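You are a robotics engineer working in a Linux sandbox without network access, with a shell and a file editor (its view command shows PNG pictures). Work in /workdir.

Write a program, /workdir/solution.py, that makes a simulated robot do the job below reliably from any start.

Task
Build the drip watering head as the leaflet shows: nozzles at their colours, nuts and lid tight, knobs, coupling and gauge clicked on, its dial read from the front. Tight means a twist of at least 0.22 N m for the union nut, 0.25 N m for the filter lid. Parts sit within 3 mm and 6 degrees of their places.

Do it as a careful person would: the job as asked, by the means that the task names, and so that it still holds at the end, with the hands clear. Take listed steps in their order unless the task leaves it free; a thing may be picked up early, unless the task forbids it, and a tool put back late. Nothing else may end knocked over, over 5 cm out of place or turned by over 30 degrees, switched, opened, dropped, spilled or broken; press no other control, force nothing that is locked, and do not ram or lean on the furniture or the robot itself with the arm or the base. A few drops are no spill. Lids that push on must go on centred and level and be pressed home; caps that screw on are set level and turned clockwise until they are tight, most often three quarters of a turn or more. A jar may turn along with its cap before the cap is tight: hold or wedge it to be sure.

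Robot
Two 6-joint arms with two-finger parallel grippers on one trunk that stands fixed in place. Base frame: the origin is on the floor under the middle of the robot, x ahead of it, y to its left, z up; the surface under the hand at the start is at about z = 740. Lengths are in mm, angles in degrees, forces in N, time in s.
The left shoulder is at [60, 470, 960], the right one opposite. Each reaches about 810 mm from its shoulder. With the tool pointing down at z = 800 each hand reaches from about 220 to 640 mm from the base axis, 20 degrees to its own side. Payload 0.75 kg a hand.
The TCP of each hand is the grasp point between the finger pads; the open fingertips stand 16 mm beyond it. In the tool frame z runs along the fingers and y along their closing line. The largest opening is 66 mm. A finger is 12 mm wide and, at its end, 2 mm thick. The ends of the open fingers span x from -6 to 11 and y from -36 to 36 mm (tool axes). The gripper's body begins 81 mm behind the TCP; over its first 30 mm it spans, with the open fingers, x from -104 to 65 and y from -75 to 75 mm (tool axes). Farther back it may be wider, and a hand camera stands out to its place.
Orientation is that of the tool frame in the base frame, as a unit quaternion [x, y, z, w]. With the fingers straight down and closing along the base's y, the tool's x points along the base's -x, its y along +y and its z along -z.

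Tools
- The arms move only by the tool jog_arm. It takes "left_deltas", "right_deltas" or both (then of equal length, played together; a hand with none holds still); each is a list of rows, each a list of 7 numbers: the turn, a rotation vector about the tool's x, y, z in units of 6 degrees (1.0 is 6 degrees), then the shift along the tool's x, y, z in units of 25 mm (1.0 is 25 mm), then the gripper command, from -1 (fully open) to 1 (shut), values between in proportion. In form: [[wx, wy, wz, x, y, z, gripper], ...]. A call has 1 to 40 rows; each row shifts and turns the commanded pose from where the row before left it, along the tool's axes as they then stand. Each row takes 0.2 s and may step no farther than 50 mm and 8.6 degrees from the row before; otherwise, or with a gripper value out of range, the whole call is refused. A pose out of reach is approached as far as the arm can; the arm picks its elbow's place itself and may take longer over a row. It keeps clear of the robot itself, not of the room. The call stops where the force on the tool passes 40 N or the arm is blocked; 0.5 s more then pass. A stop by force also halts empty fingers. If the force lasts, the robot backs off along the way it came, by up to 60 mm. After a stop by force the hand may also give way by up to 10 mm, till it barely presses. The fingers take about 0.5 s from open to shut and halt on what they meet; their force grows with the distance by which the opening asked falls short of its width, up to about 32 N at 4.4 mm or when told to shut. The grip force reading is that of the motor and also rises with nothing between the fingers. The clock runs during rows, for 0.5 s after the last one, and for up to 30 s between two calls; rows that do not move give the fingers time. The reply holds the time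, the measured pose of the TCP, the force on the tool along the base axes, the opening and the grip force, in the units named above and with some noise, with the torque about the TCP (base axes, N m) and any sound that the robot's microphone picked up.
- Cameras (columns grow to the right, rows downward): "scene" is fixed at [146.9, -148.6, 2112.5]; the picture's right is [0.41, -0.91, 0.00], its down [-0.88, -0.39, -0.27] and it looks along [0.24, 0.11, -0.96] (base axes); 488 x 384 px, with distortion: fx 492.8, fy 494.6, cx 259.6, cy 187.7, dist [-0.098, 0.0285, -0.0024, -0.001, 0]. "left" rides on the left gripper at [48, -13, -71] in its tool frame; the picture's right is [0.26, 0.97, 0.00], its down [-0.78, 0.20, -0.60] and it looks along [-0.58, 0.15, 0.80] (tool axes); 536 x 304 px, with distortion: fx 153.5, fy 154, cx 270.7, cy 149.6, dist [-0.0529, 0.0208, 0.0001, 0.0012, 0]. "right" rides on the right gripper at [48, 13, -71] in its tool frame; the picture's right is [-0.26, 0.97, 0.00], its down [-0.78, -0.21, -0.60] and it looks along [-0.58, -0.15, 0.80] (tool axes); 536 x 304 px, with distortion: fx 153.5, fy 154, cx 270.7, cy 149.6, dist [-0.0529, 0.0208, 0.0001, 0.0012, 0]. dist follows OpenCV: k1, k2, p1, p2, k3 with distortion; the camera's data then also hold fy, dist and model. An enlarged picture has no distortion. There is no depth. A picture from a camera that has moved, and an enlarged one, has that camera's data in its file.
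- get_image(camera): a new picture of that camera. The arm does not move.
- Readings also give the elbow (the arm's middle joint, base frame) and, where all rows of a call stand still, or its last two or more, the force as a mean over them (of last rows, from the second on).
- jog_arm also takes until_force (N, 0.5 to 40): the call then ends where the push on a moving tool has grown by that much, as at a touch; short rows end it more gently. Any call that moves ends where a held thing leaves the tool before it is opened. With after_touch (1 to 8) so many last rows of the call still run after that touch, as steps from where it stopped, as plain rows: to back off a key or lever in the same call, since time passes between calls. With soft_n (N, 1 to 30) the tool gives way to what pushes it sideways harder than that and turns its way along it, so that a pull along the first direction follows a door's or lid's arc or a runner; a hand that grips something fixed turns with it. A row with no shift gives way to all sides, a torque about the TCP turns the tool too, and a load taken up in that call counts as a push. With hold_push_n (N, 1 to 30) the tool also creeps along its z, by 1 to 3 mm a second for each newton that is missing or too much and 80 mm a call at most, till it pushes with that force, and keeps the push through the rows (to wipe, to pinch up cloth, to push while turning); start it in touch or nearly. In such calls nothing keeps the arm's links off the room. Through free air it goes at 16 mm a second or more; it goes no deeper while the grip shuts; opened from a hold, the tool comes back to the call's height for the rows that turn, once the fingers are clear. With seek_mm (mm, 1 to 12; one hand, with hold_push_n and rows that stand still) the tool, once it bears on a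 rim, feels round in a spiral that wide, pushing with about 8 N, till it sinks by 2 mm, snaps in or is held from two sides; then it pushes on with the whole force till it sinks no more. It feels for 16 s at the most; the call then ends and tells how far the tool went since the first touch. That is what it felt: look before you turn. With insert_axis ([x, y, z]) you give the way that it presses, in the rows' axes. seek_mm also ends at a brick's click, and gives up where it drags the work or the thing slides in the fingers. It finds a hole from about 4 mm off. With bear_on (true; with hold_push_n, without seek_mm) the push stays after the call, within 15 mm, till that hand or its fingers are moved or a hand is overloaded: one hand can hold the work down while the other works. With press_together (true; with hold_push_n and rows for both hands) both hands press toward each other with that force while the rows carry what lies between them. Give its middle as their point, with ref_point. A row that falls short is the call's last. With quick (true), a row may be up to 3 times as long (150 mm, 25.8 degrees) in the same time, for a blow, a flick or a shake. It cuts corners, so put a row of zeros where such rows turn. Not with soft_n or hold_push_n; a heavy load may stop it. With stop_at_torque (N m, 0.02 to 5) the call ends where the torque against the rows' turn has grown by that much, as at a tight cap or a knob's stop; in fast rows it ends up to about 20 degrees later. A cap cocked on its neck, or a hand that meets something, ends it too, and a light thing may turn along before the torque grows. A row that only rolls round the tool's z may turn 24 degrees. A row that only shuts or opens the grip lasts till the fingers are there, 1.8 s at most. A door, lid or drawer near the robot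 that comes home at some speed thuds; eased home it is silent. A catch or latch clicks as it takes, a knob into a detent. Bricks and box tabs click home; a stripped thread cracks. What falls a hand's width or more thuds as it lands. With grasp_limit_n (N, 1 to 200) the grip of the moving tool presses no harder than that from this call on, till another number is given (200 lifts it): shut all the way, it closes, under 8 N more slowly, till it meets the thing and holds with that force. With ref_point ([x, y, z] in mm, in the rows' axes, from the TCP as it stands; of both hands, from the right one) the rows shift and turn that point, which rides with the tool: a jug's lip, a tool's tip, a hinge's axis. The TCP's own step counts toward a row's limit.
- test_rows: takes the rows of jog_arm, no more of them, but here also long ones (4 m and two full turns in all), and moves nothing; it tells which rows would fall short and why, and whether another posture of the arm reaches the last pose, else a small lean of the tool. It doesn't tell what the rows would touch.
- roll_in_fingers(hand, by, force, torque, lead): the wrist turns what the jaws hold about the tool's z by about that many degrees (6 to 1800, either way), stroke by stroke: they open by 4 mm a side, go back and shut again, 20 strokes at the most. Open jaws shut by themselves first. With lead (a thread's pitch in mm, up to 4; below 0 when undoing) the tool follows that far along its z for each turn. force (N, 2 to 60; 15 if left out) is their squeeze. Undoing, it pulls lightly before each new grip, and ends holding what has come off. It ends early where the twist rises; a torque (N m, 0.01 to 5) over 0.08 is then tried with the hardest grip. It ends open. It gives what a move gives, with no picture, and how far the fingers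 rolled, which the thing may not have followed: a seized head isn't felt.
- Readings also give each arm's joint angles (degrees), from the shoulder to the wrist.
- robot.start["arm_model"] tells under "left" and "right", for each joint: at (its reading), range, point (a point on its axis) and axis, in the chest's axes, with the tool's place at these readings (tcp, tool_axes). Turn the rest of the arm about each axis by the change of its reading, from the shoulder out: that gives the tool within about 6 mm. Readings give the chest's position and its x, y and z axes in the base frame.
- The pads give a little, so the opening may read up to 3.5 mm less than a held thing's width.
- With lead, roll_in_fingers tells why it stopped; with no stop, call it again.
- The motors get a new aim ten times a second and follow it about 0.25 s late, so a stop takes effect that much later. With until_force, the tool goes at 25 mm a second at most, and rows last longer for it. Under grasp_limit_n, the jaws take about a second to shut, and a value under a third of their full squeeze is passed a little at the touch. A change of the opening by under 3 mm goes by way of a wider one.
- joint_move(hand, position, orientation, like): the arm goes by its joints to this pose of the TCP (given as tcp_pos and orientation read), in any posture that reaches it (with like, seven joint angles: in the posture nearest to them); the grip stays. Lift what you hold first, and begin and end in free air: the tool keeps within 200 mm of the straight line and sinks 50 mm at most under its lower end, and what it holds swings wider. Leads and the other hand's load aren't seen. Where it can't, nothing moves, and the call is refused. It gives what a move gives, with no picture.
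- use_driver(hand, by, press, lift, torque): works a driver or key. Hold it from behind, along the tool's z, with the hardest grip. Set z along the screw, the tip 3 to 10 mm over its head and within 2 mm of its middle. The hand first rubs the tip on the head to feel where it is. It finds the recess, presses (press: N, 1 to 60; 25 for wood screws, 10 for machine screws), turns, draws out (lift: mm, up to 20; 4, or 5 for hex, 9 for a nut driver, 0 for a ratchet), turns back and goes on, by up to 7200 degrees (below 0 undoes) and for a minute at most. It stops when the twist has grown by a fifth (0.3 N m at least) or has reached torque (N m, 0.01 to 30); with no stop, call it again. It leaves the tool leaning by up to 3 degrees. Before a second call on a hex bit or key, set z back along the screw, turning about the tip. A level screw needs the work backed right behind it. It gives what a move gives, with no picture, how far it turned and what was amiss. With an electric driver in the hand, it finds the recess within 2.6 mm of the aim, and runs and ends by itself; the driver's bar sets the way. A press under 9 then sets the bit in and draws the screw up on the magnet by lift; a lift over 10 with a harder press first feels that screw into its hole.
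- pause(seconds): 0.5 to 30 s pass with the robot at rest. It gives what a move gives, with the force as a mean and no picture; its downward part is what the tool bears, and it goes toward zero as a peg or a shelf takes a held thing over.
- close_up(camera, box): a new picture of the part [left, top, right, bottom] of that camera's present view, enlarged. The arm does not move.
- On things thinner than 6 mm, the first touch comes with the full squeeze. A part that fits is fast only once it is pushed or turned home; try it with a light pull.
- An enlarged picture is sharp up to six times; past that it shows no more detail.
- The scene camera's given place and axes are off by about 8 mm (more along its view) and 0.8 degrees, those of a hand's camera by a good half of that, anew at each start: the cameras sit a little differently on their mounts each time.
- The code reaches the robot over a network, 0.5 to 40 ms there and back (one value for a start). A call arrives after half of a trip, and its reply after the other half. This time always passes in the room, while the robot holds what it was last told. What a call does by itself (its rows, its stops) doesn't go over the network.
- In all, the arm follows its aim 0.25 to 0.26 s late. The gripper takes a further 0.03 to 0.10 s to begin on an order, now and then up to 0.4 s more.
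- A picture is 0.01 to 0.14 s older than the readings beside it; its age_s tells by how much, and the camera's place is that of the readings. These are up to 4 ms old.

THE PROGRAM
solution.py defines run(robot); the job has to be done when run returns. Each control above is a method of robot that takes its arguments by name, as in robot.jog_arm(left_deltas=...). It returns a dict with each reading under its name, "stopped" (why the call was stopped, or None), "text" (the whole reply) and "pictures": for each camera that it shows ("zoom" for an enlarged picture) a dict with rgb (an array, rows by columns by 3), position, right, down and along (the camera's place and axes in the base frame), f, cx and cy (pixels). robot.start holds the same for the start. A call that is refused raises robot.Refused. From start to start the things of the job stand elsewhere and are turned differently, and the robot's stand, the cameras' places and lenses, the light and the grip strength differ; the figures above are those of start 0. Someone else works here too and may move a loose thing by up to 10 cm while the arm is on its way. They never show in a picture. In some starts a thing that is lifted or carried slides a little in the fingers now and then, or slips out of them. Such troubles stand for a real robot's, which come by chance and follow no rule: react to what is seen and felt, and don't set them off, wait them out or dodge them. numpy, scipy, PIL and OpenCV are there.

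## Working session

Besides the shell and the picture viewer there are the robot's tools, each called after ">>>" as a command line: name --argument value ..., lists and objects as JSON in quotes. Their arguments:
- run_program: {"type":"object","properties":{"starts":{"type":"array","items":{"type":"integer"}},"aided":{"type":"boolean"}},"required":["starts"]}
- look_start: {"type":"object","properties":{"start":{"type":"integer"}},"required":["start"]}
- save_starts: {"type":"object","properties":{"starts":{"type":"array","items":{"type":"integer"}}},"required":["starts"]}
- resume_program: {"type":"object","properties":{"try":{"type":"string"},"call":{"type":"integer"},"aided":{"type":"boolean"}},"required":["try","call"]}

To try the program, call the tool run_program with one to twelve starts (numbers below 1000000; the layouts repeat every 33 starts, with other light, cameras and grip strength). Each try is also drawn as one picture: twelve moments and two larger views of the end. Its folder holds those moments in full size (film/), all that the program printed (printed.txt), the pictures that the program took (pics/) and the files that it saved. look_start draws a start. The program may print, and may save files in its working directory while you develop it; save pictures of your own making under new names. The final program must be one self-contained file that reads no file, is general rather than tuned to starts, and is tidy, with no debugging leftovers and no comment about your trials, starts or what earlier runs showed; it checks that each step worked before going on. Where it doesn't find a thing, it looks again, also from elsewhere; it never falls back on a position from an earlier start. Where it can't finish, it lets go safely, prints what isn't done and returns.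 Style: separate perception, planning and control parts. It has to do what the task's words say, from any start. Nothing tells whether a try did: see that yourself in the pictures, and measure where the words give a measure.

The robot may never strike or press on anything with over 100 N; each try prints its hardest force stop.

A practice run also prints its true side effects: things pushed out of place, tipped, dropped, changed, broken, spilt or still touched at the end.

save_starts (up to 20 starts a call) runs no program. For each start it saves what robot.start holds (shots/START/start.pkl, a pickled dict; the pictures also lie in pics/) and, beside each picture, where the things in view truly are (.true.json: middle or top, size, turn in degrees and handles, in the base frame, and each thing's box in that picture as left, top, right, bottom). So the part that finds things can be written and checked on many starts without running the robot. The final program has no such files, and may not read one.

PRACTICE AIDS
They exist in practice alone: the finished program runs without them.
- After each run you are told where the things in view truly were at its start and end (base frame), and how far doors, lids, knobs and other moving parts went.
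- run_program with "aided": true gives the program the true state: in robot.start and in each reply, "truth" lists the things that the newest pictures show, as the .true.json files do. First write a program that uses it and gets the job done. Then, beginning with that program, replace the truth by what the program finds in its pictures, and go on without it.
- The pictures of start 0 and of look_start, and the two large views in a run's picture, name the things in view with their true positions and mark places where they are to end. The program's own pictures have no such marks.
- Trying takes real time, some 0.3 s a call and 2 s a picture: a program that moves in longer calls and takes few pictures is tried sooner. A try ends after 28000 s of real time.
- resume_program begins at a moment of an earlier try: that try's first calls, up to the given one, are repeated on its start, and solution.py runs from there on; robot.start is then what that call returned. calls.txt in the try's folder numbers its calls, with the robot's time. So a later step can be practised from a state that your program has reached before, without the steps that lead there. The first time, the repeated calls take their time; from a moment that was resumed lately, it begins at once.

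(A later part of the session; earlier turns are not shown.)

```bash
cd /workdir && cat src/30_vision.py src/35_finding.py
```

```text
# ======================================================================================
# Perception: pictures
# ======================================================================================

NO_SOLIDS = np.zeros((0, 7))


def hidden_by(solids, eye, points, margin):
    """Which points lie behind one of the cylinders, each grown by the margin."""
    axis = solids[:, 3:6] - solids[:, :3]
    height, axis, origin, rays = length(axis), unit(axis), eye - solids[:, :3], points - eye
    level, climb = (origin * axis).sum(1), rays @ axis.T
    a = (rays ** 2).sum(1)[:, None] - climb ** 2 + 1e-9
    b = rays @ origin.T - climb * level
    c = (origin ** 2).sum(1) - level ** 2 - (solids[:, 6] + margin) ** 2
    root = np.sqrt(np.maximum(b * b - a * c, 0))
    climb = np.where(abs(climb) < 1e-6, 1e-6, climb)
    ends = (-margin - level) / climb, (height + margin - level) / climb
    enter, leave = np.maximum((-b - root) / a, np.minimum(*ends)), np.minimum((-b + root) / a, np.maximum(*ends))
    return ((enter < leave) & (enter < 1) & (leave > 0)).any(1)


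class View:
    """An undistorted picture, with the pose of its camera and of the hand that carries it."""

    def __init__(self, picture, camera, tool=None, gap=0.0, gains=1.0):
        self.rgb = picture["rgb"]
        self.size = np.array(self.rgb.shape[1::-1])
        self.focal, self.centre = picture["f"], np.array([picture["cx"], picture["cy"]])
        self.camera, self.tool, self.gap = camera, tool, gap
        self.smooth = cv2.GaussianBlur((self.rgb * gains).astype(np.float32), (0, 0), 0.9)
        self.grain = float(np.percentile(length(np.diff(self.smooth[::3], axis=1)), 30))
        self.heeded = np.ones(self.rgb.shape[:2], np.float32)       # the pixels whose edges count
        self.maps = {}

    @property
    def eye(self):
        return self.camera[:3, 3]

    def local(self, points):
        return (points - self.eye) @ self.camera[:3, :3]

    def pixels(self, points):
        local = self.local(points)
        return local[..., :2] / np.maximum(local[..., 2:], 1) * self.focal + self.centre

    def on_level(self, pixels, z):
        """Where the rays through the pixels meet a level plane."""
        flat = (pixels - self.centre) / self.focal
        rays = np.concatenate([flat, np.ones_like(flat[..., :1])], -1) @ self.camera[:3, :3].T
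        return self.eye + rays * (z - self.eye[2]) / np.minimum(rays[..., 2:], -1e-3)

    def scale(self, point):
        """Pixels per mm at a point."""
        return self.focal / max(self.local(point)[2], 30)

    def behind_fingers(self, points, margin=0.7):
        hidden = np.zeros(len(points), bool)
        if self.tool is None:
            return hidden
        local = carry(inverse(self.tool), np.vstack([self.eye, points]))
        for side, planes in itertools.product((-1, 1), FINGER_PLANES):
            outside = (local * (1, side, 1) - (0, self.gap / 2, 0)) @ planes[:, :3].T + planes[:, 3] - margin
            slope = outside[1:] - outside[0]
            crossing = -outside[0] / np.where(abs(slope) < 1e-9, 1e-9, slope)
            hidden |= np.where(slope < 0, crossing, 0).max(1) < np.where(slope >= 0, crossing, 1).min(1).clip(max=1)
        return hidden

    def shows(self, points, own=NO_SOLIDS, others=NO_SOLIDS):
        pixels = self.pixels(points)
        shown = (self.local(points)[:, 2] > 10) & (pixels > 3).all(1) & (pixels < self.size - 4).all(1)
        shown[shown] = ~hidden_by(own, self.eye, points[shown], -0.35)
        shown[shown] = ~(hidden_by(others, self.eye, points[shown], 0.7) | self.behind_fingers(points[shown]))
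        return shown

    def outline(self, shape, at, others=NO_SOLIDS, spacing=5.0):
        """The visible edge points of a shape (in its own frame), their pixels and their normals."""
        points, directions = shape.edges(carry(inverse(at), self.eye), spacing / self.scale(at[:3, 3]))
        shown = self.shows(carry(at, points), shape.solids(at), others)
        points, directions = points[shown], directions[shown]
        pixels = self.pixels(carry(at, points))
        along = unit(self.pixels(carry(at, points + 0.1 * directions)) - pixels)
        return points, pixels, along[:, ::-1] * (1, -1)

    def sample(self, pixels):
        pixels = pixels.astype(np.float32)
        return cv2.remap(self.smooth, pixels[..., 0], pixels[..., 1], cv2.INTER_LINEAR, borderMode=cv2.BORDER_REPLICATE)

    def contrast(self, shape, at):
        """How clearly the fainter parts of a shape's outline stand out."""
        _, pixels, normals = self.outline(shape, at)
        return np.percentile(length(self.sample(pixels[None] + 2 * normals) - self.sample(pixels[None] - 2 * normals)), 25)

    def edges_across(self, pixels, normals, reach):
        """Along each normal: the offsets of the picture's edges, and their strengths from 0 to 1."""
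        offsets, along = np.arange(-reach - 2, reach + 3), normals[:, None, ::-1] * (1, -1)
        line = pixels[:, None] + offsets[:, None] * normals[:, None]
        before, middle, after = (self.sample(line + k * along) for k in (-1.5, 0, 1.5))
        profile = (before + middle + after) / 3
        slope = length(profile[:, 2:] - profile[:, :-2]) / 2
        left, top, right = slope[:, :-2], slope[:, 1:-1], slope[:, 2:]
        crosswise = length(after - before)[:, 2:-2] / 3
        floor = 1.2 + 1.5 * self.grain
        heeded = cv2.remap(self.heeded, line[:, 2:-2].astype(np.float32), None, cv2.INTER_NEAREST) > 0
        peak = (top >= left) & (top > right) & (top > floor) & (top > 1.3 * crosswise) & heeded
        where = offsets[2:-2] + np.where(peak, 0.5 * (left - right) / np.minimum(left - 2 * top + right, -1e-6), 0)
        return where, np.where(peak, top / (top + 2 * floor), 0)

    def direction_maps(self, shrink):
        """How much each pixel of the shrunken picture looks like an edge of each of 8 directions."""
        if shrink not in self.maps:
            small, heeded = (cv2.resize(image, None, fx=1 / shrink, fy=1 / shrink, interpolation=cv2.INTER_AREA)
                             for image in (self.smooth, self.heeded))
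            gx, gy = cv2.Sobel(small, -1, 1, 0) / 8, cv2.Sobel(small, -1, 0, 1) / 8
            xx, xy, yy = (gx * gx).sum(2), (gx * gy).sum(2), (gy * gy).sum(2)
            strength = heeded * np.sqrt(xx + yy) / (np.sqrt(xx + yy) + 12)
            maps = []
            for a in np.arange(8) * np.pi / 8:
                share = (xx * np.cos(a) ** 2 + xy * np.sin(2 * a) + yy * np.sin(a) ** 2) / (xx + yy + 1e-3)
                maps.append(cv2.GaussianBlur((share ** 3 - 0.3) * strength, (0, 0), 0.8))
            self.maps[shrink] = np.array(maps, np.float32)
        return self.maps[shrink]


@dataclass
class Fit:
    pose: np.ndarray
    score: float = 0.0      # the share of the visible outline that lies on edges of the picture
    points: int = 0

    @property
    def evidence(self):
        """Tells a whole outline from one that explains only a piece of the thing."""
        return (self.score - 0.35) * np.sqrt(self.points)


def slide(view, shape, at, reach, grain, others=NO_SOLIDS):
    """Slides a shape level, by up to the reach, to where its outline fits best; gives the pose and a score."""
    scale = view.scale(at[:3, 3])
    shrink = int(max(1, round(grain * scale)))
    _, pixels, normals = view.outline(shape, at, others, spacing=2.5 * shrink)
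    if len(pixels) < 8:
        return at, 0.0
    span = int(reach * scale / shrink) + 1
    maps = np.pad(view.direction_maps(shrink), ((0, 0), (span, span + 1), (span, span + 1)))
    windows = np.lib.stride_tricks.sliding_window_view(maps, (2 * span + 1, 2 * span + 1), axis=(1, 2))
    cells = ((pixels + 0.5) / shrink).astype(int)
    bins = np.round(np.arctan2(normals[:, 1], normals[:, 0]) / np.pi * 8).astype(int) % 8
    scores = windows[bins, cells[:, 1], cells[:, 0]].mean(0)
    step = (np.array(np.unravel_index(scores.argmax(), scores.shape))[::-1] - span) * shrink
    here, there = view.on_level(np.array([pixels.mean(0), pixels.mean(0) + step]), at[2, 3] + 10)
    return shifted(at, there - here), float(scores.max())


def fit_edges(view, shape, start, spread, capture, others=NO_SOLIDS, prior=None, worth=15, axes=np.eye(3)):
    """Moves a shape till its outline lies on the picture's edges, which may be `capture` mm away.

    `spread` tells how far the pose may be from the prior one (by default the start), as a twist in the axes.
    `worth` is the number of independent measurements that the whole outline is good for.
    """
    at, prior = start, start if prior is None else prior
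    scale, both = view.scale(start[:3, 3]), np.kron(np.eye(2), axes)
    stiffness = both / np.square(spread) @ both.T
    fine = max(0.8, 0.15 * scale)
    rounds = int(np.log(max(capture * scale / fine, 1)) / np.log(1.5)) + 2
    for width in np.geomspace(max(capture * scale, fine), fine, rounds):
        points, pixels, normals = view.outline(shape, at, others)
        if len(points) < 10:
            return Fit(start)
        where, strength = view.edges_across(pixels, normals, int(2.5 * width) + 1)
        for _ in range(4):
            world = carry(at, points)
            offset = ((view.pixels(world) - pixels) * normals).sum(1)
            weights = strength * np.exp(-0.5 * ((where - offset[:, None]) / width) ** 2)
            total = weights.sum(1)
            error = (weights * where).sum(1) / (total + 1e-9) - offset
            trust = total / (total + 0.2) * min(1, worth / len(points)) / (0.5 * width) ** 2
            local = view.local(world)
            pull = np.c_[normals, -(normals * local[:, :2]).sum(1) / local[:, 2]] * view.focal / local[:, 2:]
            pull = pull @ view.camera[:3, :3].T
            jacobian = np.c_[pull, np.radians(np.cross(world - at[:3, 3], pull))]
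            at = moved(at, np.linalg.solve(jacobian.T @ (jacobian * trust[:, None]) + stiffness,
                                           jacobian.T @ (trust * error) + stiffness @ twist_between(at, prior)))
    near = (strength > 0) & (abs(where - offset[:, None]) < max(1.2, 0.35 * scale))
    return Fit(at, float(near.any(1).mean()), len(points))


# ======================================================================================
# Perception: finding the plate and the parts
# ======================================================================================

# Colours as the logarithms of red and of blue over green.
COLOURS = {"wood": (0.18, -0.22), "red": (0.73, -0.16), "green": (-0.45, -0.26), "blue": (-0.33, 0.54),
           "yellow": (0.17, -0.86), "grey": (-0.03, 0.06)}


def white_balance(view, plate, others):
    """The gains with which a camera shows the plate as grey."""
    points = carry(plate, lattice((-112, 112, 29), (-70, 95, 22), (PLATE_SIZE[2], PLATE_SIZE[2], 1)))
    columns, rows = view.pixels(points[view.shows(points, PLATE.solids(plate), others)]).round().astype(int).T
    colour = np.percentile(view.rgb[rows, columns], 30, axis=0) + 1
    return colour[1] / colour


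def colour_mask(view, colour):
    if "colours" not in view.maps:
        logs = np.log(view.smooth + 10)
        chroma = logs[..., None, ::2] - logs[..., None, 1:2]
        view.maps["colours"] = length(chroma - np.float32(list(COLOURS.values()))).argmin(-1)
    return view.maps["colours"] == list(COLOURS).index(colour)


def edges_of(view, kind):
    """The view in which a part's edges are sought. The gasket's are faint, so only its redness is kept."""
    if kind is not GASKET:
        return view
    logs, tint = np.log(view.smooth + 10), copy.copy(view)
    red = logs[..., :1] - logs[..., 1:2]
    tint.smooth = np.repeat(150 * (red - max(float(np.median(red)), 0.17) - 0.1).clip(0, 0.3), 3, 2)
    tint.maps, tint.grain = {}, 3.0
    return tint


def silhouette(view, points):
    return cv2.convexHull(view.pixels(points).clip(-3000, 3000).astype(np.float32))


def filled(view, outlines, grown=0):
    """A mask of the picture's pixels inside the outlines."""
    mask = np.zeros(view.rgb.shape[:2], np.uint8)
    for outline in outlines:
        cv2.fillConvexPoly(mask, outline.round().astype(np.int32), 1)
    return cv2.dilate(mask, np.ones((2 * grown + 1,) * 2, np.uint8)) > 0


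def finger_mask(view):
    fingers = [carry(view.tool, (np.vstack(pair) + (0, view.gap / 2, 0)) * (1, side, 1))
               for side in (-1, 1) for pair in zip(FINGER_CORNERS[:2], FINGER_CORNERS[1:3])]
    return filled(view, [silhouette(view, finger) for finger in fingers], grown=int(view.focal / 60))


def blobs(view, colour, hidden):
    """The outlines of the patches of a colour, and whether each is seen whole."""
    mask = cv2.morphologyEx((colour_mask(view, colour) & ~hidden).astype(np.uint8), cv2.MORPH_OPEN, np.ones((3, 3)))
    border = cv2.dilate(np.pad(hidden[1:-1, 1:-1], 1, constant_values=True).astype(np.uint8), np.ones((3, 3)))
    for contour in cv2.findContours(mask, cv2.RETR_EXTERNAL, cv2.CHAIN_APPROX_NONE)[0]:
        if cv2.contourArea(contour) > 25:
            whole = border[contour[:, 0, 1], contour[:, 0, 0]].mean() < 0.1
            yield cv2.convexHull(contour).astype(np.float32), whole


def overlap(a, b):
    common = cv2.intersectConvexConvex(a, b)[0]
    return common / (cv2.contourArea(a) + cv2.contourArea(b) - common + 1e-6)


def centre_of(outline):
    moments = cv2.moments(outline)
    return np.array([moments["m10"], moments["m01"]]) / (moments["m00"] + 1e-9)


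def coloured_points(kind, at):
    """The points that bound the patch of colour that a part shows."""
    return carry(at, kind.hull[kind.hull[:, 2] > kind.height - 1.5] if kind.shiny and at[2, 2] > 0.7 else kind.hull)


def share_of(view, colour, points, others=NO_SOLIDS):
    """The share of the visible points that show a colour."""
    columns, rows = view.pixels(points[view.shows(points, others=others)]).round().astype(int).T
    return colour_mask(view, colour)[rows, columns].sum() / max(len(rows), 4)


def colour_share(view, kind, at, others=NO_SOLIDS):
    """The share of a part's visible surface that shows its colour."""
    points = coloured_points(kind, at)
    return share_of(view, kind.colour, points.mean(0) + (points - points.mean(0)) * (0.92 if kind is GASKET else 0.75), others)


def attitudes(kind):
    """The ways in which a part may be laid out: upright or on its side."""
    yield np.eye(3)
    if kind not in RINGS:
        slant = np.degrees(np.arctan2(3.6, 30)) if kind.shape is NOZZLE_SHAPE else 0
        for yaw in range(0, 180 if kind.reversible else 360, 15):
            yield rot(UP * yaw) @ rot((0, 90 + slant, 0))


def spread_for(kind, at, across, height):
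    """How far a part that rests may be from a pose: one that stands can only be shifted."""
    if at[2, 2] < 0.7:
        return [across, across, height, 3, 3, 12]
    return [across, across, height] + [8 if kind in RINGS else 0.3] * 2 + [0.01]


def explain_blob(view, outline, kind):
    """The pose of a part that best explains a patch of colour."""
    guesses = []
    for turn in attitudes(kind):
        at = kind.resting(0, 0, BOARD + kind.raised, turn)
        at = shifted(at, (view.on_level(centre_of(outline), at[2, 3]) - at[:3, 3]))
        for _ in range(2):
            points = coloured_points(kind, at)
            here, there = view.on_level(np.array([centre_of(silhouette(view, points)), centre_of(outline)]),
                                        points[:, 2].mean())
            at = shifted(at, there - here)
        guesses.append((overlap(silhouette(view, coloured_points(kind, at)), outline), at))
    fits, edges = [Fit(np.eye(4))], edges_of(view, kind)
    for match, at in guesses[:1] + sorted(guesses[1:], key=lambda guess: -guess[0])[:2]:
        if match > 0.35:
            start, _ = slide(edges, kind.shape, at, 5, 0.7)
            fit = fit_edges(edges, kind.shape, start, spread_for(kind, at, 8, 4), 2)
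            match = max(overlap(silhouette(view, points), outline)
                        for points in (coloured_points(kind, fit.pose), carry(fit.pose, kind.hull)))
            fit.score *= min(1, match / 0.8) * (1 if at[2, 2] > 0.7 else 0.85)
            if kind in RINGS:
                fit.score *= 1 - 0.5 * share_of(view, kind.colour, carry(fit.pose, circle(1.5, kind.height, 6)))
            fits.append(fit)
    return max(fits, key=lambda fit: fit.score)


def find_parts(view, kinds, ignored=()):
    """The parts that a view shows whole. `ignored` are sets of points that bound other things."""
    hidden, found = finger_mask(view) | filled(view, [silhouette(view, points) for points in ignored]), []
    for colour in dict.fromkeys(kind.colour for kind in kinds):
        for outline, whole in blobs(view, colour, hidden):
            if whole:
                trials = [(kind, explain_blob(view, outline, kind)) for kind in kinds if kind.colour == colour]
                found.append(max(trials, key=lambda trial: trial[1].score))
    return [Part(kind, fit.pose, fit.score) for kind, fit in found if fit.score > 0.45]


def fit_resting(view, part, reach, others):
    """Finds a part again that rests within a reach of where it was."""
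    kind, edges = part.kind, edges_of(view, part.kind)
    start, _ = slide(edges, kind.shape, part.pose, reach, 0.7, others)
    fit = fit_edges(edges, kind.shape, start, spread_for(kind, start, 8, 6), 4 if kind is GASKET else 2, others, worth=25)
    if kind is SEAL and angle_between(fit.pose[:3, 2], UP) < 10:
        level = flat_pose(*fit.pose[:3, 3], heading(start[:, 0]))
        fit = fit_edges(view, kind.shape, level, [8, 8, 6, 0.01, 0.01, 0.01], 1, others)
    fit.score *= min(1, colour_share(view, kind, fit.pose, others) / 0.6)
    return fit


def fit_held(view, load, sure):
    """Finds a part between the fingers, also where it has slid or swung in them; `sure` if it was seen there before."""
    kind, at, pad = load.kind, view.tool @ load.pose, carry(view.tool, PAD)
    forward = unit(np.cross(view.tool[:3, 1], at[:3, 2]))
    axes = np.column_stack([forward, np.cross(at[:3, 2], forward), at[:3, 2]])
    edges, droop = edges_of(view, kind), 3 if kind is GASKET else 1.5
    fits = [fit_edges(edges, kind.shape, at, [2, 1, 2, droop, 2.5, 0.01], 1.5, worth=30, axes=axes)]
    if sure:
        fits.append(fit_edges(edges, kind.shape, at, [0.3] * 5 + [0.01], 0.4, axes=axes))
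        fits[0].score -= 0.06
    if max(fit.score for fit in fits) < 0.7:
        for x, z, swung in itertools.product((-4, 0, 4), (0, -5), (-12, 0, 12)):
            start = pose(pad + axes @ (x, 0, z), rot(axes[:, 1] * swung)) @ pose(-pad) @ at
            fits.append(fit_edges(edges, kind.shape, start, [4, 1, 4, droop, 8, 0.01], 2.5, worth=30, axes=axes))
            fits[-1].score -= 0.1
    for fit in fits:
        fit.score *= min(1, colour_share(view, kind, fit.pose) / 0.5)
    return max(fits, key=lambda fit: fit.score)


def fit_seated(view, seat, plate, others):
    """Finds a part on its fitting, also where it stands too high or aside."""
    kind, others, fits = seat.kind, np.vstack([others, PLATE.solids(plate)]), []
    edges = edges_of(view, kind)
    for z, reach in ((seat.height, 0), (seat.height + 2, 8), (seat.rim, 8)):
        start = slide(edges, kind.shape, plate @ seat.at(z), reach, 0.7, others)[0] if reach else plate @ seat.at(z)
        fits.append(fit_edges(edges, kind.shape, start, [2, 2, 4, 4, 4, 0.01], 3, others, worth=30))
        fits[-1].score *= min(1, colour_share(view, kind, fits[-1].pose, others) / 0.5) * (0.9 if reach else 1)
        if fits[-1].score > 0.8:
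            break
    return max(fits, key=lambda fit: fit.score)


def judge_seat(view, seat, plate, fit):
    """Whether a part is on its seat, and whether it lies flat. A seal shows as red in the outlet's mouth, not on its rim."""
    if seat.kind is SEAL:
        mouth, rim = (share_of(view, "red", carry(plate @ seat.at(seat.rim), circle(r, 0, 24))) for r in (6.5, 12.3))
        return mouth > 0.3 and rim < 0.2, mouth > 0.75
    off = twist_between(plate @ seat.at(seat.height), fit.pose)
    errors = np.array([length(off[:2]), abs(off[2]), length(off[3:5])])
    there = fit.score > 0.5 and (errors < {GASKET: (3, 14, 21), SCREEN: (3, 5, 5)}.get(seat.kind, (4, 8, 12))).all()
    if there and seat.kind is GAUGE:
        dial, match = read_dial(view, fit.pose)
        there = match < 0.35 or abs(dial) < 5.5
    return there, seat.kind is not GASKET or errors[2] < 9


def fit_plate(view, guess, reach, others):
    """Finds the plate again within a reach of where it was."""
    if reach < 6:
        return fit_edges(view, PLATE, guess, [4, 4, 3, 0.7, 0.7, 1], reach, others, worth=60)
    turned = [slide(view, PLATE, guess @ flat_pose(0, 0, 0, yaw), reach, 2.5, others) for yaw in range(-9, 10, 3)]
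    return fit_edges(view, PLATE, max(turned, key=lambda trial: trial[1])[0], [30, 30, 20, 5, 5, 8], 7, others, worth=60)


def find_plate(view, others):
    """Finds the plate anywhere in a view."""
    centres = view.on_level(lattice((0.2, 0.8, 6), (0.25, 0.75, 3)) * view.size, TABLE)
    rough = [slide(view, PLATE, flat_pose(*centre, yaw), 45, 3.5, others) for centre in centres for yaw in range(0, 360, 9)]
    finer = [slide(view, PLATE, at, 15, 3.5, others) for at, _ in sorted(rough, key=lambda guess: -guess[1])[:30]]
    finer.sort(key=lambda guess: -guess[1] * len(view.outline(PLATE, guess[0], others)[0]) ** 0.5)
    return max((fit_plate(view, at, 15, others) for at, _ in finer[:4]), key=lambda fit: fit.score * min(1, fit.points / 250))


def label_votes(view, plate):
    """For each label, the share of it that shows each of the nozzles' colours."""
    patch = np.array([(x, LABEL_ROW + y, PLATE_SIZE[2]) for x in range(-24, 25, 4) for y in range(-6, 7, 3)])
    votes = []
    for column in COLUMNS:
        points = carry(plate, patch + (column, 0, 0))
        columns, rows = view.pixels(points[view.shows(points, PLATE.solids(plate))]).round().astype(int).T
        votes.append([colour_mask(view, colour)[rows, columns].sum() / len(patch) for colour in NOZZLES])
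    return np.array(votes)


def dial_pattern(image):
    """The fine detail of a dial, drawn at 3 pixels per mm, by angle and radius."""
    detail = cv2.GaussianBlur(image, (0, 0), 1.0) - cv2.GaussianBlur(image, (0, 0), 5.0)
    return [cv2.warpPolar(detail, (54, 360), (66 + dx, 66 + dy), 54, cv2.INTER_LINEAR)[:, 12:]
            for dx, dy in itertools.product((0, -1.5, 1.5), repeat=2)]


def drawn_dial():
    """The gauge's face when it is read from -y: nine ticks, the needle at the first, and BAR below the hub."""
    image = np.zeros((133, 133), np.uint8)
    strokes = [(225 - 33.75 * k, 15.2 if k % 2 else 12.8, 18, 255) for k in range(9)] + [(225, 0, 13, 150)]
    for angle, inner, outer, white in strokes:
        way = 3 * np.array([np.cos(np.radians(angle)), -np.sin(np.radians(angle))])
        ends = [tuple(np.round((66 + radius * way) * 16).astype(int)) for radius in (inner, outer)]
        cv2.line(image, *ends, white, 3, cv2.LINE_AA, 4)
    cv2.putText(image, "BAR", (43, 107), cv2.FONT_HERSHEY_SIMPLEX, 0.76, 255, 2, cv2.LINE_AA)
    return dial_pattern(image.astype(np.float32))[0]


def read_dial(view, at):
    """By how much a gauge's dial is turned in the frame of a pose, and how well it then matches."""
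    steps = (np.arange(133) - 66) / 3
    face = np.stack([*np.meshgrid(steps, -steps), np.full((133, 133), GAUGE.height)], -1)
    drawn, matches = drawn_dial(), []
    for seen in dial_pattern(view.sample(view.pixels(carry(at, face))).mean(2)):
        spectrum = (np.fft.rfft(seen, axis=0) * np.fft.rfft(drawn, axis=0).conj()).sum(1)
        matches.append(np.fft.irfft(spectrum) / (np.linalg.norm(seen) * np.linalg.norm(drawn) + 1e-6))
    matches = np.max(matches, axis=0)
    return wrap(-float(matches.argmax())), float(matches.max())
```

```bash
cd /workdir && cat src/37_fallen.py src/40_calibration.py; cat dev/trace.py; cat dev/vv.py
```

```text
# ======================================================================================
# Perception: a part that has fallen
# ======================================================================================

def any_attitude(kind):
    """Turns that cover all the ways in which a part may come to lie among other things."""
    step, last = np.degrees(7 / max(kind.radius, kind.height / 2)), 90 if kind.reversible else 180
    for tilt in np.linspace(0, last, round(90 / step) * last // 90 + 1):
        for yaw in np.linspace(0, 360, max(1, round(360 / step * np.sin(np.radians(tilt)))), endpoint=False):
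            yield rot(UP * yaw) @ rot((0, tilt, 0))


class Clutter:
    """A view in which only those edges count that have a part's colour and belong to no known thing."""

    def __init__(self, view, kind, bench):
        self.view, self.kind, self.edges = view, kind, copy.copy(edges_of(view, kind))
        self.solids = np.vstack([bench.solids(), PLATE.solids(bench.plate.pose)])
        known = filled(view, [silhouette(view, hull) for hull in bench.patches(kind.colour)], grown=4) | finger_mask(view)
        heeded = cv2.dilate(colour_mask(view, kind.colour).astype(np.uint8), np.ones((7, 7))) & ~known
        for pixel in view.outline(PLATE, bench.plate.pose, spacing=2)[1]:
            cv2.circle(heeded, pixel.round().astype(int), 2, 0, -1)
        self.edges.heeded, self.edges.maps = heeded.astype(np.float32), {}

    def guesses(self, centres, reach):
        """Poses within a reach of the centres, the likeliest first."""
        shape, middle = self.kind.shape, self.kind.middle
        slid = [slide(self.edges, shape, pose(centre - turn @ middle, turn), reach, 1.3)
                for centre in centres for turn in any_attitude(self.kind)]
        slid = sorted(slid, key=lambda guess: -guess[1])[:80]
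        return [at for at, score in sorted(slid, key=lambda guess: -guess[1] * len(self.view.outline(shape, guess[0])[0]) ** 0.5)]

    def fit(self, start, eye, spread, capture):
        """Fits the part's outline; the spread is given across and along the ray from an eye."""
        view, kind = self.view, self.kind
        axes = rot(turn_onto(-UP, unit(start[:3, 3] - eye)))
        fit = fit_edges(self.edges, kind.shape, start, spread, capture, self.solids, worth=25, axes=axes)
        fit.score *= min(1, colour_share(view, kind, fit.pose, self.solids) / 0.6)
        fit.score *= min(1, fit.points / (0.6 * len(view.outline(kind.shape, fit.pose)[0]) + 1))
        return fit

    def pixel(self, at):
        return self.view.pixels(carry(at, self.kind.middle))

    def apart(self, poses, most):
        """The poses, of which so many at most are kept for each place in the picture."""
        kept = []
        for at in poses:
            near = 0.7 * self.kind.radius * self.view.scale(at[:3, 3])
            if sum(length(self.pixel(at) - self.pixel(other)) < near for other in kept) < most:
                kept.append(at)
        return kept

    def candidates(self):
        """The poses in which the part may be lying in this view, the likeliest first."""
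        pixels = lattice((0.2, 0.8, 3), (0.28, 0.72, 2)) * self.view.size
        guesses = self.guesses(np.vstack([self.view.on_level(pixels, TABLE + z) for z in (15, 42)]), 45)
        fits = [self.fit(at, self.view.eye, [6, 6, 12, 15, 15, 15], 3) for at in self.apart(guesses, 5)[:20]]
        whole = [fit for fit in fits if fit.score > 0.45 and self.view.shows(carry(fit.pose, self.kind.hull)).all()]
        return self.apart([fit.pose for fit in sorted(whole, key=lambda fit: -fit.evidence)], 1)

    def fit_both(self, at, second):
        """Fits the part in this view and a second one, each telling how far along the other's ray it lies."""
        for one, other, capture in ((second, self, 4), (self, second, 2.5), (second, self, 1.2)):
            there = one.fit(at, other.view.eye, [1.5, 1.5, 10, 8, 8, 8], capture)
            at = there.pose
        here, kind = self.fit(at, second.view.eye, [0.6, 0.6, 0.6, 1, 1, 1], 0.8), self.kind
        inner = carry(at, kind.middle + (kind.hull - kind.middle) * (1 if kind is GASKET else 0.7))
        buried = hidden_by(self.solids, at[:3, 3] + 2000 * UP, inner, -2) | (inner[:, 2] < TABLE - 5)
        return Fit(at, np.sqrt(here.score * there.score) * (buried.mean() < 0.15), here.points + there.points)

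    def confirm(self, candidate, second):
        """The pose near a candidate's ray that best fits both views. Some parts look much the same either way up."""
        middle, turn = self.kind.middle, candidate[:3, :3]
        centres = [self.view.on_level(self.pixel(candidate), TABLE + z) for z in range(5, 80, 14)]
        starts = second.guesses(centres, 7)[:8] + [pose(centre - turn @ middle, turn) for centre in centres]
        best = max((self.fit_both(at, second) for at in starts), key=lambda fit: fit.evidence)
        flipped = best.pose @ pose(2 * middle, rot((180, 0, 0)))
        ways = [[one.fit(at, one.view.eye, [0.01] * 6, 0.8) for one in (self, second)] for at in (best.pose, flipped)]
        kept, turned = (sum(fit.points * (fit.score - 0.36) for fit in way) for way in ways)
        if flipped[2, 2] > 0 if self.kind.reversible else turned > kept:
            best.pose = flipped
        return best


# ======================================================================================
# Perception: where the hands, their cameras and the plate truly are
# ======================================================================================

def picture_pose(picture):
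    axes = np.column_stack([picture["right"], picture["down"], picture["along"]])
    return pose(picture["position"], Rotation.from_matrix(axes).as_matrix())


def read_pose(reply, hand):
    return pose(reply[hand + "_tcp_pos"], Rotation.from_quat(reply[hand + "_orientation"]).as_matrix())


@dataclass(eq=False)
class Mark:
    """A thing that stands still at a known height while it is looked at."""
    x: float
    y: float
    z: float
    yaw: float = 0.0

    @property
    def pose(self):
        return flat_pose(self.x, self.y, self.z, self.yaw)


class Calibration:
    """Learns from sightings of marks how far each arm lies from its readings.

    For each arm it keeps the joints' zero errors, their give under the arm's weight, and a turn of
    the camera about the fingertips.
    """

    SPREAD = np.array([2.0, 2.0, 2.0, 4.0, 2.5, 4.0] + [0.02, 0.15, 0.5, 0.7, 0.7, 0.02] + [0.35] * 3)
    NOISE = np.array([0.35] * 3 + [0.1] * 3)

    def __init__(self, start):
        chest = np.array(start["chest position"])
        self.arms = {h: Kinematics(start["arm_model"][h], chest) for h in HANDS}
        self.given_mounts = {h: inverse(read_pose(start, h)) @ picture_pose(start["pictures"][h]) for h in HANDS}
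        self.mounts = dict(self.given_mounts)
        self.errors = {h: np.zeros(len(self.SPREAD)) for h in HANDS}
        self.sightings = {h: [] for h in HANDS}

    def joint_errors(self, hand, angles):
        return self.errors[hand][:6] + self.errors[hand][6:12] * self.arms[hand].weight_torques(angles)

    def read_angles(self, hand, true):
        """The readings at which an arm's joints stand at true angles."""
        return true - self.joint_errors(hand, true - self.arms[hand].errors)

    def mount(self, hand):
        return moved(pose(FINGERTIP), np.r_[0, 0, 0, self.errors[hand][12:]]) @ pose(-FINGERTIP) @ self.mounts[hand]

    def add_sighting(self, hand, angles, mark, seen):
        """Takes in a mark's pose as the camera saw it. The first sightings and the latest ones are kept."""
        sightings = self.sightings[hand]
        sightings.append((angles, self.arms[hand].weight_torques(angles), mark, seen))
        if len(sightings) > 24:
            del sightings[10]
        for _ in range(4):
            if self.refine() < 0.2:
                break
        self.arms[hand].errors = self.joint_errors(hand, angles)

    def refine(self):
        """One step of robust least squares over all sightings; gives the step's size."""
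        n = len(self.SPREAD)
        marks = list(dict.fromkeys(sighting[2] for hand in HANDS for sighting in self.sightings[hand]))
        stiffness = np.r_[np.tile(self.SPREAD ** -2, 2), np.full(3 * len(marks), 1e-4)]
        normal = np.diag(stiffness)
        pull = -stiffness * np.r_[self.errors["left"], self.errors["right"], np.zeros(3 * len(marks))]
        for side, hand in enumerate(HANDS):
            errors, mount = self.errors[hand], self.mount(hand)
            for angles, torques, mark, seen in self.sightings[hand]:
                tool, joints = self.arms[hand].jacobian(angles + errors[:6] + errors[6:12] * torques, FINGERTIP)
                miss = twist_between(tool @ pose(FINGERTIP), mark.pose @ inverse(mount @ seen) @ pose(FINGERTIP)) / self.NOISE
                jacobian, first = np.zeros((6, len(stiffness))), n * side
                jacobian[:, first:first + 12] = np.c_[joints, joints * torques]
                jacobian[3:, first + 12:first + n] = tool[:3, :3]
                first = 2 * n + 3 * marks.index(mark)
                jacobian[:2, first:first + 2] = -np.eye(2)
                jacobian[:, first + 2] = -np.r_[np.radians(np.cross(UP, carry(tool, FINGERTIP) - mark.pose[:3, 3])), UP]
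                jacobian /= self.NOISE[:, None]
                trust = max(0.02, 1 / (1 + miss @ miss / 25))
                normal += trust * jacobian.T @ jacobian
                pull += trust * jacobian.T @ miss
        step = np.linalg.solve(normal, pull)
        for side, hand in enumerate(HANDS):
            self.errors[hand] += step[side * n:side * n + n]
        for mark, (x, y, yaw) in zip(marks, step[2 * n:].reshape(-1, 3)):
            mark.x, mark.y, mark.yaw = mark.x + x, mark.y + y, mark.yaw + yaw
        return np.abs(step[:2 * n]).max()


def find_mount(picture, mount, gap):
    """Where the camera sits on the hand, from its picture of the open fingertips."""
    shape, tips = finger_shape(gap), pose(turn=tool_turn(0))
    shape.lines = [(a - FINGERTIP, b - FINGERTIP) for a, b in shape.lines]
    view, fits = View(picture, tips @ pose(-FINGERTIP) @ mount), []
    for depth in np.arange(-20, 17, 2.5):
        start, _ = slide(view, shape, shifted(tips, depth * unit(view.eye)), 16, 0.8)
        fits.append(fit_edges(view, shape, start, [8, 8, 8, 0.4, 0.4, 0.4], 1.5, prior=tips, worth=40))
    best = max(fits, key=lambda fit: fit.score and fit.score * view.contrast(shape, fit.pose))
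    return pose(FINGERTIP) @ inverse(best.pose) @ view.camera, best.score

# ---------------- tracing for development runs
import functools, traceback, sys
LOG=open('log.txt','w'); VIEWS=[]; ST=dict(t=0,calls=0,job=None,t0=time.time())
def say(*a): print('%6.1f'%ST['t'],*a,file=LOG,flush=True)
def keep(v,tag,*things,**k):
    im=np.ascontiguousarray(v.rgb[:,:,::-1])
    for shape,at,others in things: draw(v,shape,at,others,im,sc=1)
    VIEWS.append(dict(pack(v,tag=tag,things=[t[1:] for t in things],**k),png=cv2.imencode('.jpg',v.rgb,[1,97])[1])); cv2.imwrite('v%03d.jpg'%len(VIEWS),label(im,'%d %s'%(len(VIEWS),tag))); return 'v%d'%len(VIEWS)
def wrapm(cls,name,before=None,after=None):
    static=isinstance(cls.__dict__[name],staticmethod); f=getattr(cls,name)
    def g(*a,**k):
        if before: before(*a,**k)
        r=f(*a,**k)
        if after: after(r,*a,**k)
        return r
    setattr(cls,name,staticmethod(g) if static else g)
def wrapf(name,after):
    f=globals()[name]
    def g(*a,**k):
        r=f(*a,**k); after(r,*a,**k); return r
    globals()[name]=g
def _called(r,s,name,**k):
    ST['t']=r['time_s']; ST['calls']+=1; ST['last']=r; h=[l for l in r['text'].split('\n') if l.startswith('heard')]
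    if h or r['stopped']: say('   !',name,r['stopped'] or '',h)
wrapm(Body,'call',after=_called)
wrapm(Arm,'picture',before=lambda *a:ST.update(calls=ST['calls']+1))
def tilt(X): return angle_between(X[:3,2],UP)
wrapf('fit_resting',lambda f,v,p,reach,o:say('  part',p.kind.name,'%.2f'%f.score,'at',f.pose[:3,3].round(1),'tilt %.0f'%tilt(f.pose),'d',(f.pose-p.pose)[:3,3].round(1),keep(v,'%s %.2f'%(p.kind.name,f.score),(p.kind.shape,f.pose,o),kind=p.kind.name,start=p.pose)))
wrapf('fit_held',lambda f,v,l,sure:say('  held %.2f'%f.score,f.points,'change',twist_between(l.pose,inverse(v.tool)@f.pose).round(1),'gap',v.gap,keep(v,'held %.2f'%f.score,(l.kind.shape,f.pose,NO_SOLIDS),kind=l.kind.name,start=l.pose)))
wrapf('read_dial',lambda r,v,at:say('  dial %.0f q %.2f'%r))
wrapf('find_mount',lambda r,*a:say('mount %.2f'%r[1],r[0][:3,3]))
wrapf('find_plate',lambda f,v,o:say('find_plate %.2f'%f.score,f.points,f.pose[:3,3].round(),keep(v,'find %.2f'%f.score,(PLATE,f.pose,o))))
wrapf('find_parts',lambda r,v,k,i:say('find_parts',['%s %.2f %s%s'%(p.kind.name.split()[-1],p.score,p.centre.round().astype(int),'' if p.upright else 'L') for p in r],keep(v,'parts',*[(p.kind.shape,p.pose,NO_SOLIDS) for p in r])))
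wrapf('fit_plate',lambda f,v,g,reach,o:ST.update(pf=(f,v,g,o)))
wrapm(Clutter,'candidates',after=lambda r,s:say('  fallen?',s.kind.name,[x[:3,3].round().astype(int).tolist() for x in r],keep(s.view,'fallen?',*[(s.kind.shape,x,s.solids) for x in r[:2]])))
wrapm(Clutter,'confirm',after=lambda r,s,c,o:say('  FALLEN %.2f'%r.score,r.points,carry(r.pose,s.kind.middle).round(),'tilt %.0f'%tilt(r.pose),keep(o.view,'fallen %.2f'%r.score,(s.kind.shape,r.pose,s.solids),kind=s.kind.name)))
wrapm(Lookout,'take_plate',before=lambda s,arm,v,f,fresh:say('  plate %.2f'%f.score,f.points,'d',twist_between(s.bench.plate.pose,f.pose).round(1),'fresh'*bool(fresh),keep(v,'plate %.2f'%f.score,(PLATE,f.pose,s.obstacles(arm)))))
def desc(t): return '%s pitch %d cost %.1f to %s'%(t.hand,round(np.degrees(np.arctan2(inverse(t.hold)[0,2],-inverse(t.hold)[2,2]))),t.cost,t.target[:3,3].round())
wrapm(Hands,'approach',before=lambda s,p,t:say(' approach',p.kind.name,p.centre.round(),desc(t)))
wrapm(Hands,'put_down',before=lambda s,*a:say(' put_down'))
wrapm(Hands,'insert',before=lambda s,arm,seat,t:say(' insert',seat.x))
wrapm(Hands,'screw',before=lambda s,seat:say(' screw'),after=lambda r,s,seat:say(' turned %.0f'%seat.turned,seat.fast))
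wrapm(Hands,'press',before=lambda s,seat:(say(' PRESS',seat.high_side),ST.update(press=(s.bench,seat),steps=[])),after=lambda r,s,seat:(say(' pressed',seat.fast,' '.join(ST['steps'])),ST.update(press=None)))
wrapm(Lookout,'sight_plate',after=lambda r,s,arm,v:say('gains',arm.hand,arm.gains,r))
wrapm(Body,'travel',after=lambda r,s,goals,room:[say('  travel off',a.hand,twist_between(g,a.tool).round(1),a.lead.round(1)) for a,g in goals.items() if length((g-a.tool)[:3,3])>9])
wrapm(Hands,'drag',before=lambda s,sh:say(' drag',sh,s.bench.plate),after=lambda r,s,sh:say(' dragged',s.bench.plate))
wrapm(Body,'move',after=lambda r,s,p,*a,**k:len(p)==2 and k.get('rest') is False and say('   pull',[(x.tool[:3,3].round(),x.gap,ST['last'][x.hand+'_wrist_force']) for x in p]))
def _low(s,arm,seat,base): ST.update(base=base,steps=[])
def _lowered(r,s,arm,seat,base): say('  lower',r,' '.join(ST['steps']),*(['end',(inverse(base)@arm.held.pose)[:3,3].round(1),'tilt %.1f'%tilt(arm.held.pose)] if seat.kind in RINGS else [])); ST['base']=None
wrapm(Hands,'lower',_low,_lowered)
def _creep(r,s,goal,push=0,point=None):
    if ST.get('press'): b,seat=ST['press']; d=carry(inverse(b.plate.pose)@s.tool,FINGERTIP)-(seat.x,seat.y,0); ST['steps'].append('%.1f(%.1f,%.1f)F%d/%d'%(d[2],d[0],d[1],push,s.force))
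    if ST.get('base') is not None and s.load: d=(inverse(ST['base'])@s.held.pose)[:3,3]; ST['steps'].append('%.1f(%.1f,%.1f)%s'%(d[2],d[0],d[1],'F%d/%d'%(push,s.force) if push else ''))
wrapm(Arm,'creep',after=_creep)
wrapm(Arm,'sink',after=lambda r,s,goal,point=FINGERTIP:say('  sunk',twist_between(goal@pose(point),s.tool@pose(point)).round(1)))
wrapm(Arm,'settle',after=lambda r,*a,**k:length(r[:2])>.7 and say('  settle',r.round(1)))
wrapm(Arm,'roll',after=lambda r,s,by,step,**k:by>0 and say('   roll %.0f → %.1f lag %.2f Tz %.2f gap %.1f'%(by,s.rolled,s.roll_lag,ST['last'][s.hand+'_torque'][2],s.gap)))
wrapm(Arm,'open_to',after=lambda r,s,gap,**k:gap==0 and say('  closed',s.gap,r[s.hand+'_grasp_force']))
def _seated(r,v,seat,P,f):
    at=P@seat.at(seat.height); o=np.vstack([PLATE.solids(P)])
    say('  SEATED',*map(bool,r),'%.2f'%f.score,f.points,twist_between(at,f.pose)[:5].round(1),np.round([share_of(v,'red',carry(P@seat.at(seat.rim),circle(q,0,24))) for q in (6.5,12.3)],2) if seat.kind is SEAL else '',keep(v,'seated %.2f'%f.score,(seat.kind.shape,f.pose,o),kind=seat.kind.name,plate=P,seat=(seat.x,seat.y),start=at))
wrapf('judge_seat',_seated)
def truth(job,names=None):
    r=job.body.robot.get_image(camera='scene'); ST['calls']+=1
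    return [(t['name'],t['centre'],t['yaw'],t['tilt']) for t in r.get('truth',[]) if names is None or t['name'] in names]
def _fill(job,seat):
    say('=====',seat.kind.name,seat.x,'call',ST['calls'],'real %.0f'%(time.time()-ST['t0']))
    robot=job.body.robot; job.body.robot=None
    try: open('state%d.pkl'%ST['calls'],'wb').write(freeze(job))
    finally: job.body.robot=robot
import io
NAMED={id(v):('kind',i) for i,v in enumerate(KINDS)}; 
def freeze(job):
    class P(pickle.Pickler):
        def persistent_id(s,o): return NAMED.get(id(o)) or (('class',o.__name__) if isinstance(o,type) and globals().get(o.__name__) is o and o.__module__==Job.__module__ else None)
    f=io.BytesIO(); P(f,2).dump(job); return f.getvalue()
def thaw(path):
    class U(pickle.Unpickler):
        def persistent_load(s,k): return KINDS[k[1]] if k[0]=='kind' else globals()[k[1]]
    return U(open(path,'rb')).load()
wrapm(Job,'fill',before=_fill)
wrapm(Job,'get_ready',after=lambda r,j:say('READY',j.bench.plate,j.lookout.label_colours(),len(j.bench.loose),['%s %.2f %s'%(p.kind.name.split()[-1],p.score,p.centre.round().astype(int)) for p in j.bench.loose],j.bench.boards))
def _rec(job):
    say('RECOVER','call',ST['calls'],' '.join(ST['steps']) if ST.get('base') is not None else ''); ST['base']=ST['press']=None
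    for arm in job.body.arms.values():
        if arm.tool[2,3]<900: say('  ',arm.hand,arm.tool[:3,3].round(),arm.gap,keep(arm.look(around(carry(arm.tool,FINGERTIP),60,30,10)),'trouble'))
wrapm(Job,'recover',before=_rec)
_print=print
def print(*a,**k):
    if 'file' not in k:
        say('PRINT',*a)
        if len(a)>1 and isinstance(a[1],Exception) and not isinstance(a[1],Trouble): say('BUG',traceback.format_exc())
        if a and a[0]=='Trouble:' and 'plate' in str(a[1]) and 'pf' in ST: f,v,g,o=ST['pf']; say(keep(v,'lastplate %.2f'%f.score,(PLATE,f.pose,o),start=g))
    _print(*a,**k)
_run=run; RESUME=None
def run(robot):
    try:
        if RESUME:
            job=thaw(RESUME); job.body.robot=robot; job.build(); job.attempt(3,job.finish)
        else: _run(robot)
    except BaseException: say(traceback.format_exc()); raise
    finally: say('END calls',ST['calls'],'real %.0f'%(time.time()-ST['t0'])); pickle.dump(VIEWS,open('views.pkl','wb'))
import sys; sys.path.insert(0,'dev')
from L import *
KN={k.name:k for k in KINDS}
_c={}
def views(run):
    if run not in _c: _c[run]=pickle.load(open('runs/%s/views.pkl'%run,'rb'))
    return _c[run]
def getv(run,n):
    d=views(run)[n-1]; return unpack(d),d
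def crop(v,pts,size=520,shape=None,at=None,others=NO_SOLIDS):
    p=v.pixels(pts); c=(p.min(0)+p.max(0))/2; h=(p.max(0)-p.min(0)).max()/2*1.15; s=size/2/h
    M=np.array([[s,0,size/2-s*c[0]],[0,s,size/2-s*c[1]]]); im=cv2.warpAffine(np.ascontiguousarray(v.rgb[:,:,::-1]),M,(size,size),flags=cv2.INTER_CUBIC)
    im=(255*(im/255.)**0.7).astype(np.uint8)
    if shape:
        for q in v.outline(shape,at,others,7)[1]: cv2.circle(im,tuple(np.round((M@[*q,1])*16).astype(int)),14,(255,0,255),-1,cv2.LINE_AA,4)
    return im
if __name__=='__main__':
    ims=[]
    for a in sys.argv[2:]:
        run,ns=a.split(':')
        for n in ns.split(','):
            v,d=getv(run,int(n)); k=KN[d['kind']]; at=d['things'][0][0]
            ims.append(label(crop(v,carry(at,k.hull),520,k.shape,at),n+' '+d['tag']))
    sheet(ims,int(sys.argv[1]),'dev/t.png')
```

```bash
cd /workdir && export OMP_NUM_THREADS=1 && python3 dev/vv.py 4 040_start275:54,57,59,74,83,88,97 040_start271:61,66,81,88,98 && sed -n '/===== filter gasket/,$p' runs/040_start275/log.txt | cut -c1-220 | head -70
```

```text
Traceback (most recent call last):
  File "/workdir/dev/vv.py", line 22, in <module>
    v,d=getv(run,int(n)); k=KN[d['kind']]; at=d['things'][0][0]
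        ~~~~^^^^^^^^^^^^
  File "/workdir/dev/vv.py", line 9, in getv
    d=views(run)[n-1]; return unpack(d),d
      ~~~~~^^^^^
  File "/workdir/dev/vv.py", line 6, in views
    if run not in _c: _c[run]=pickle.load(open('runs/%s/views.pkl'%run,'rb'))
                                          ~~~~^^^^^^^^^^^^^^^^^^^^^^^^^^^^^^
FileNotFoundError: [Errno 2] No such file or directory: 'runs/040_start275/views.pkl'
```

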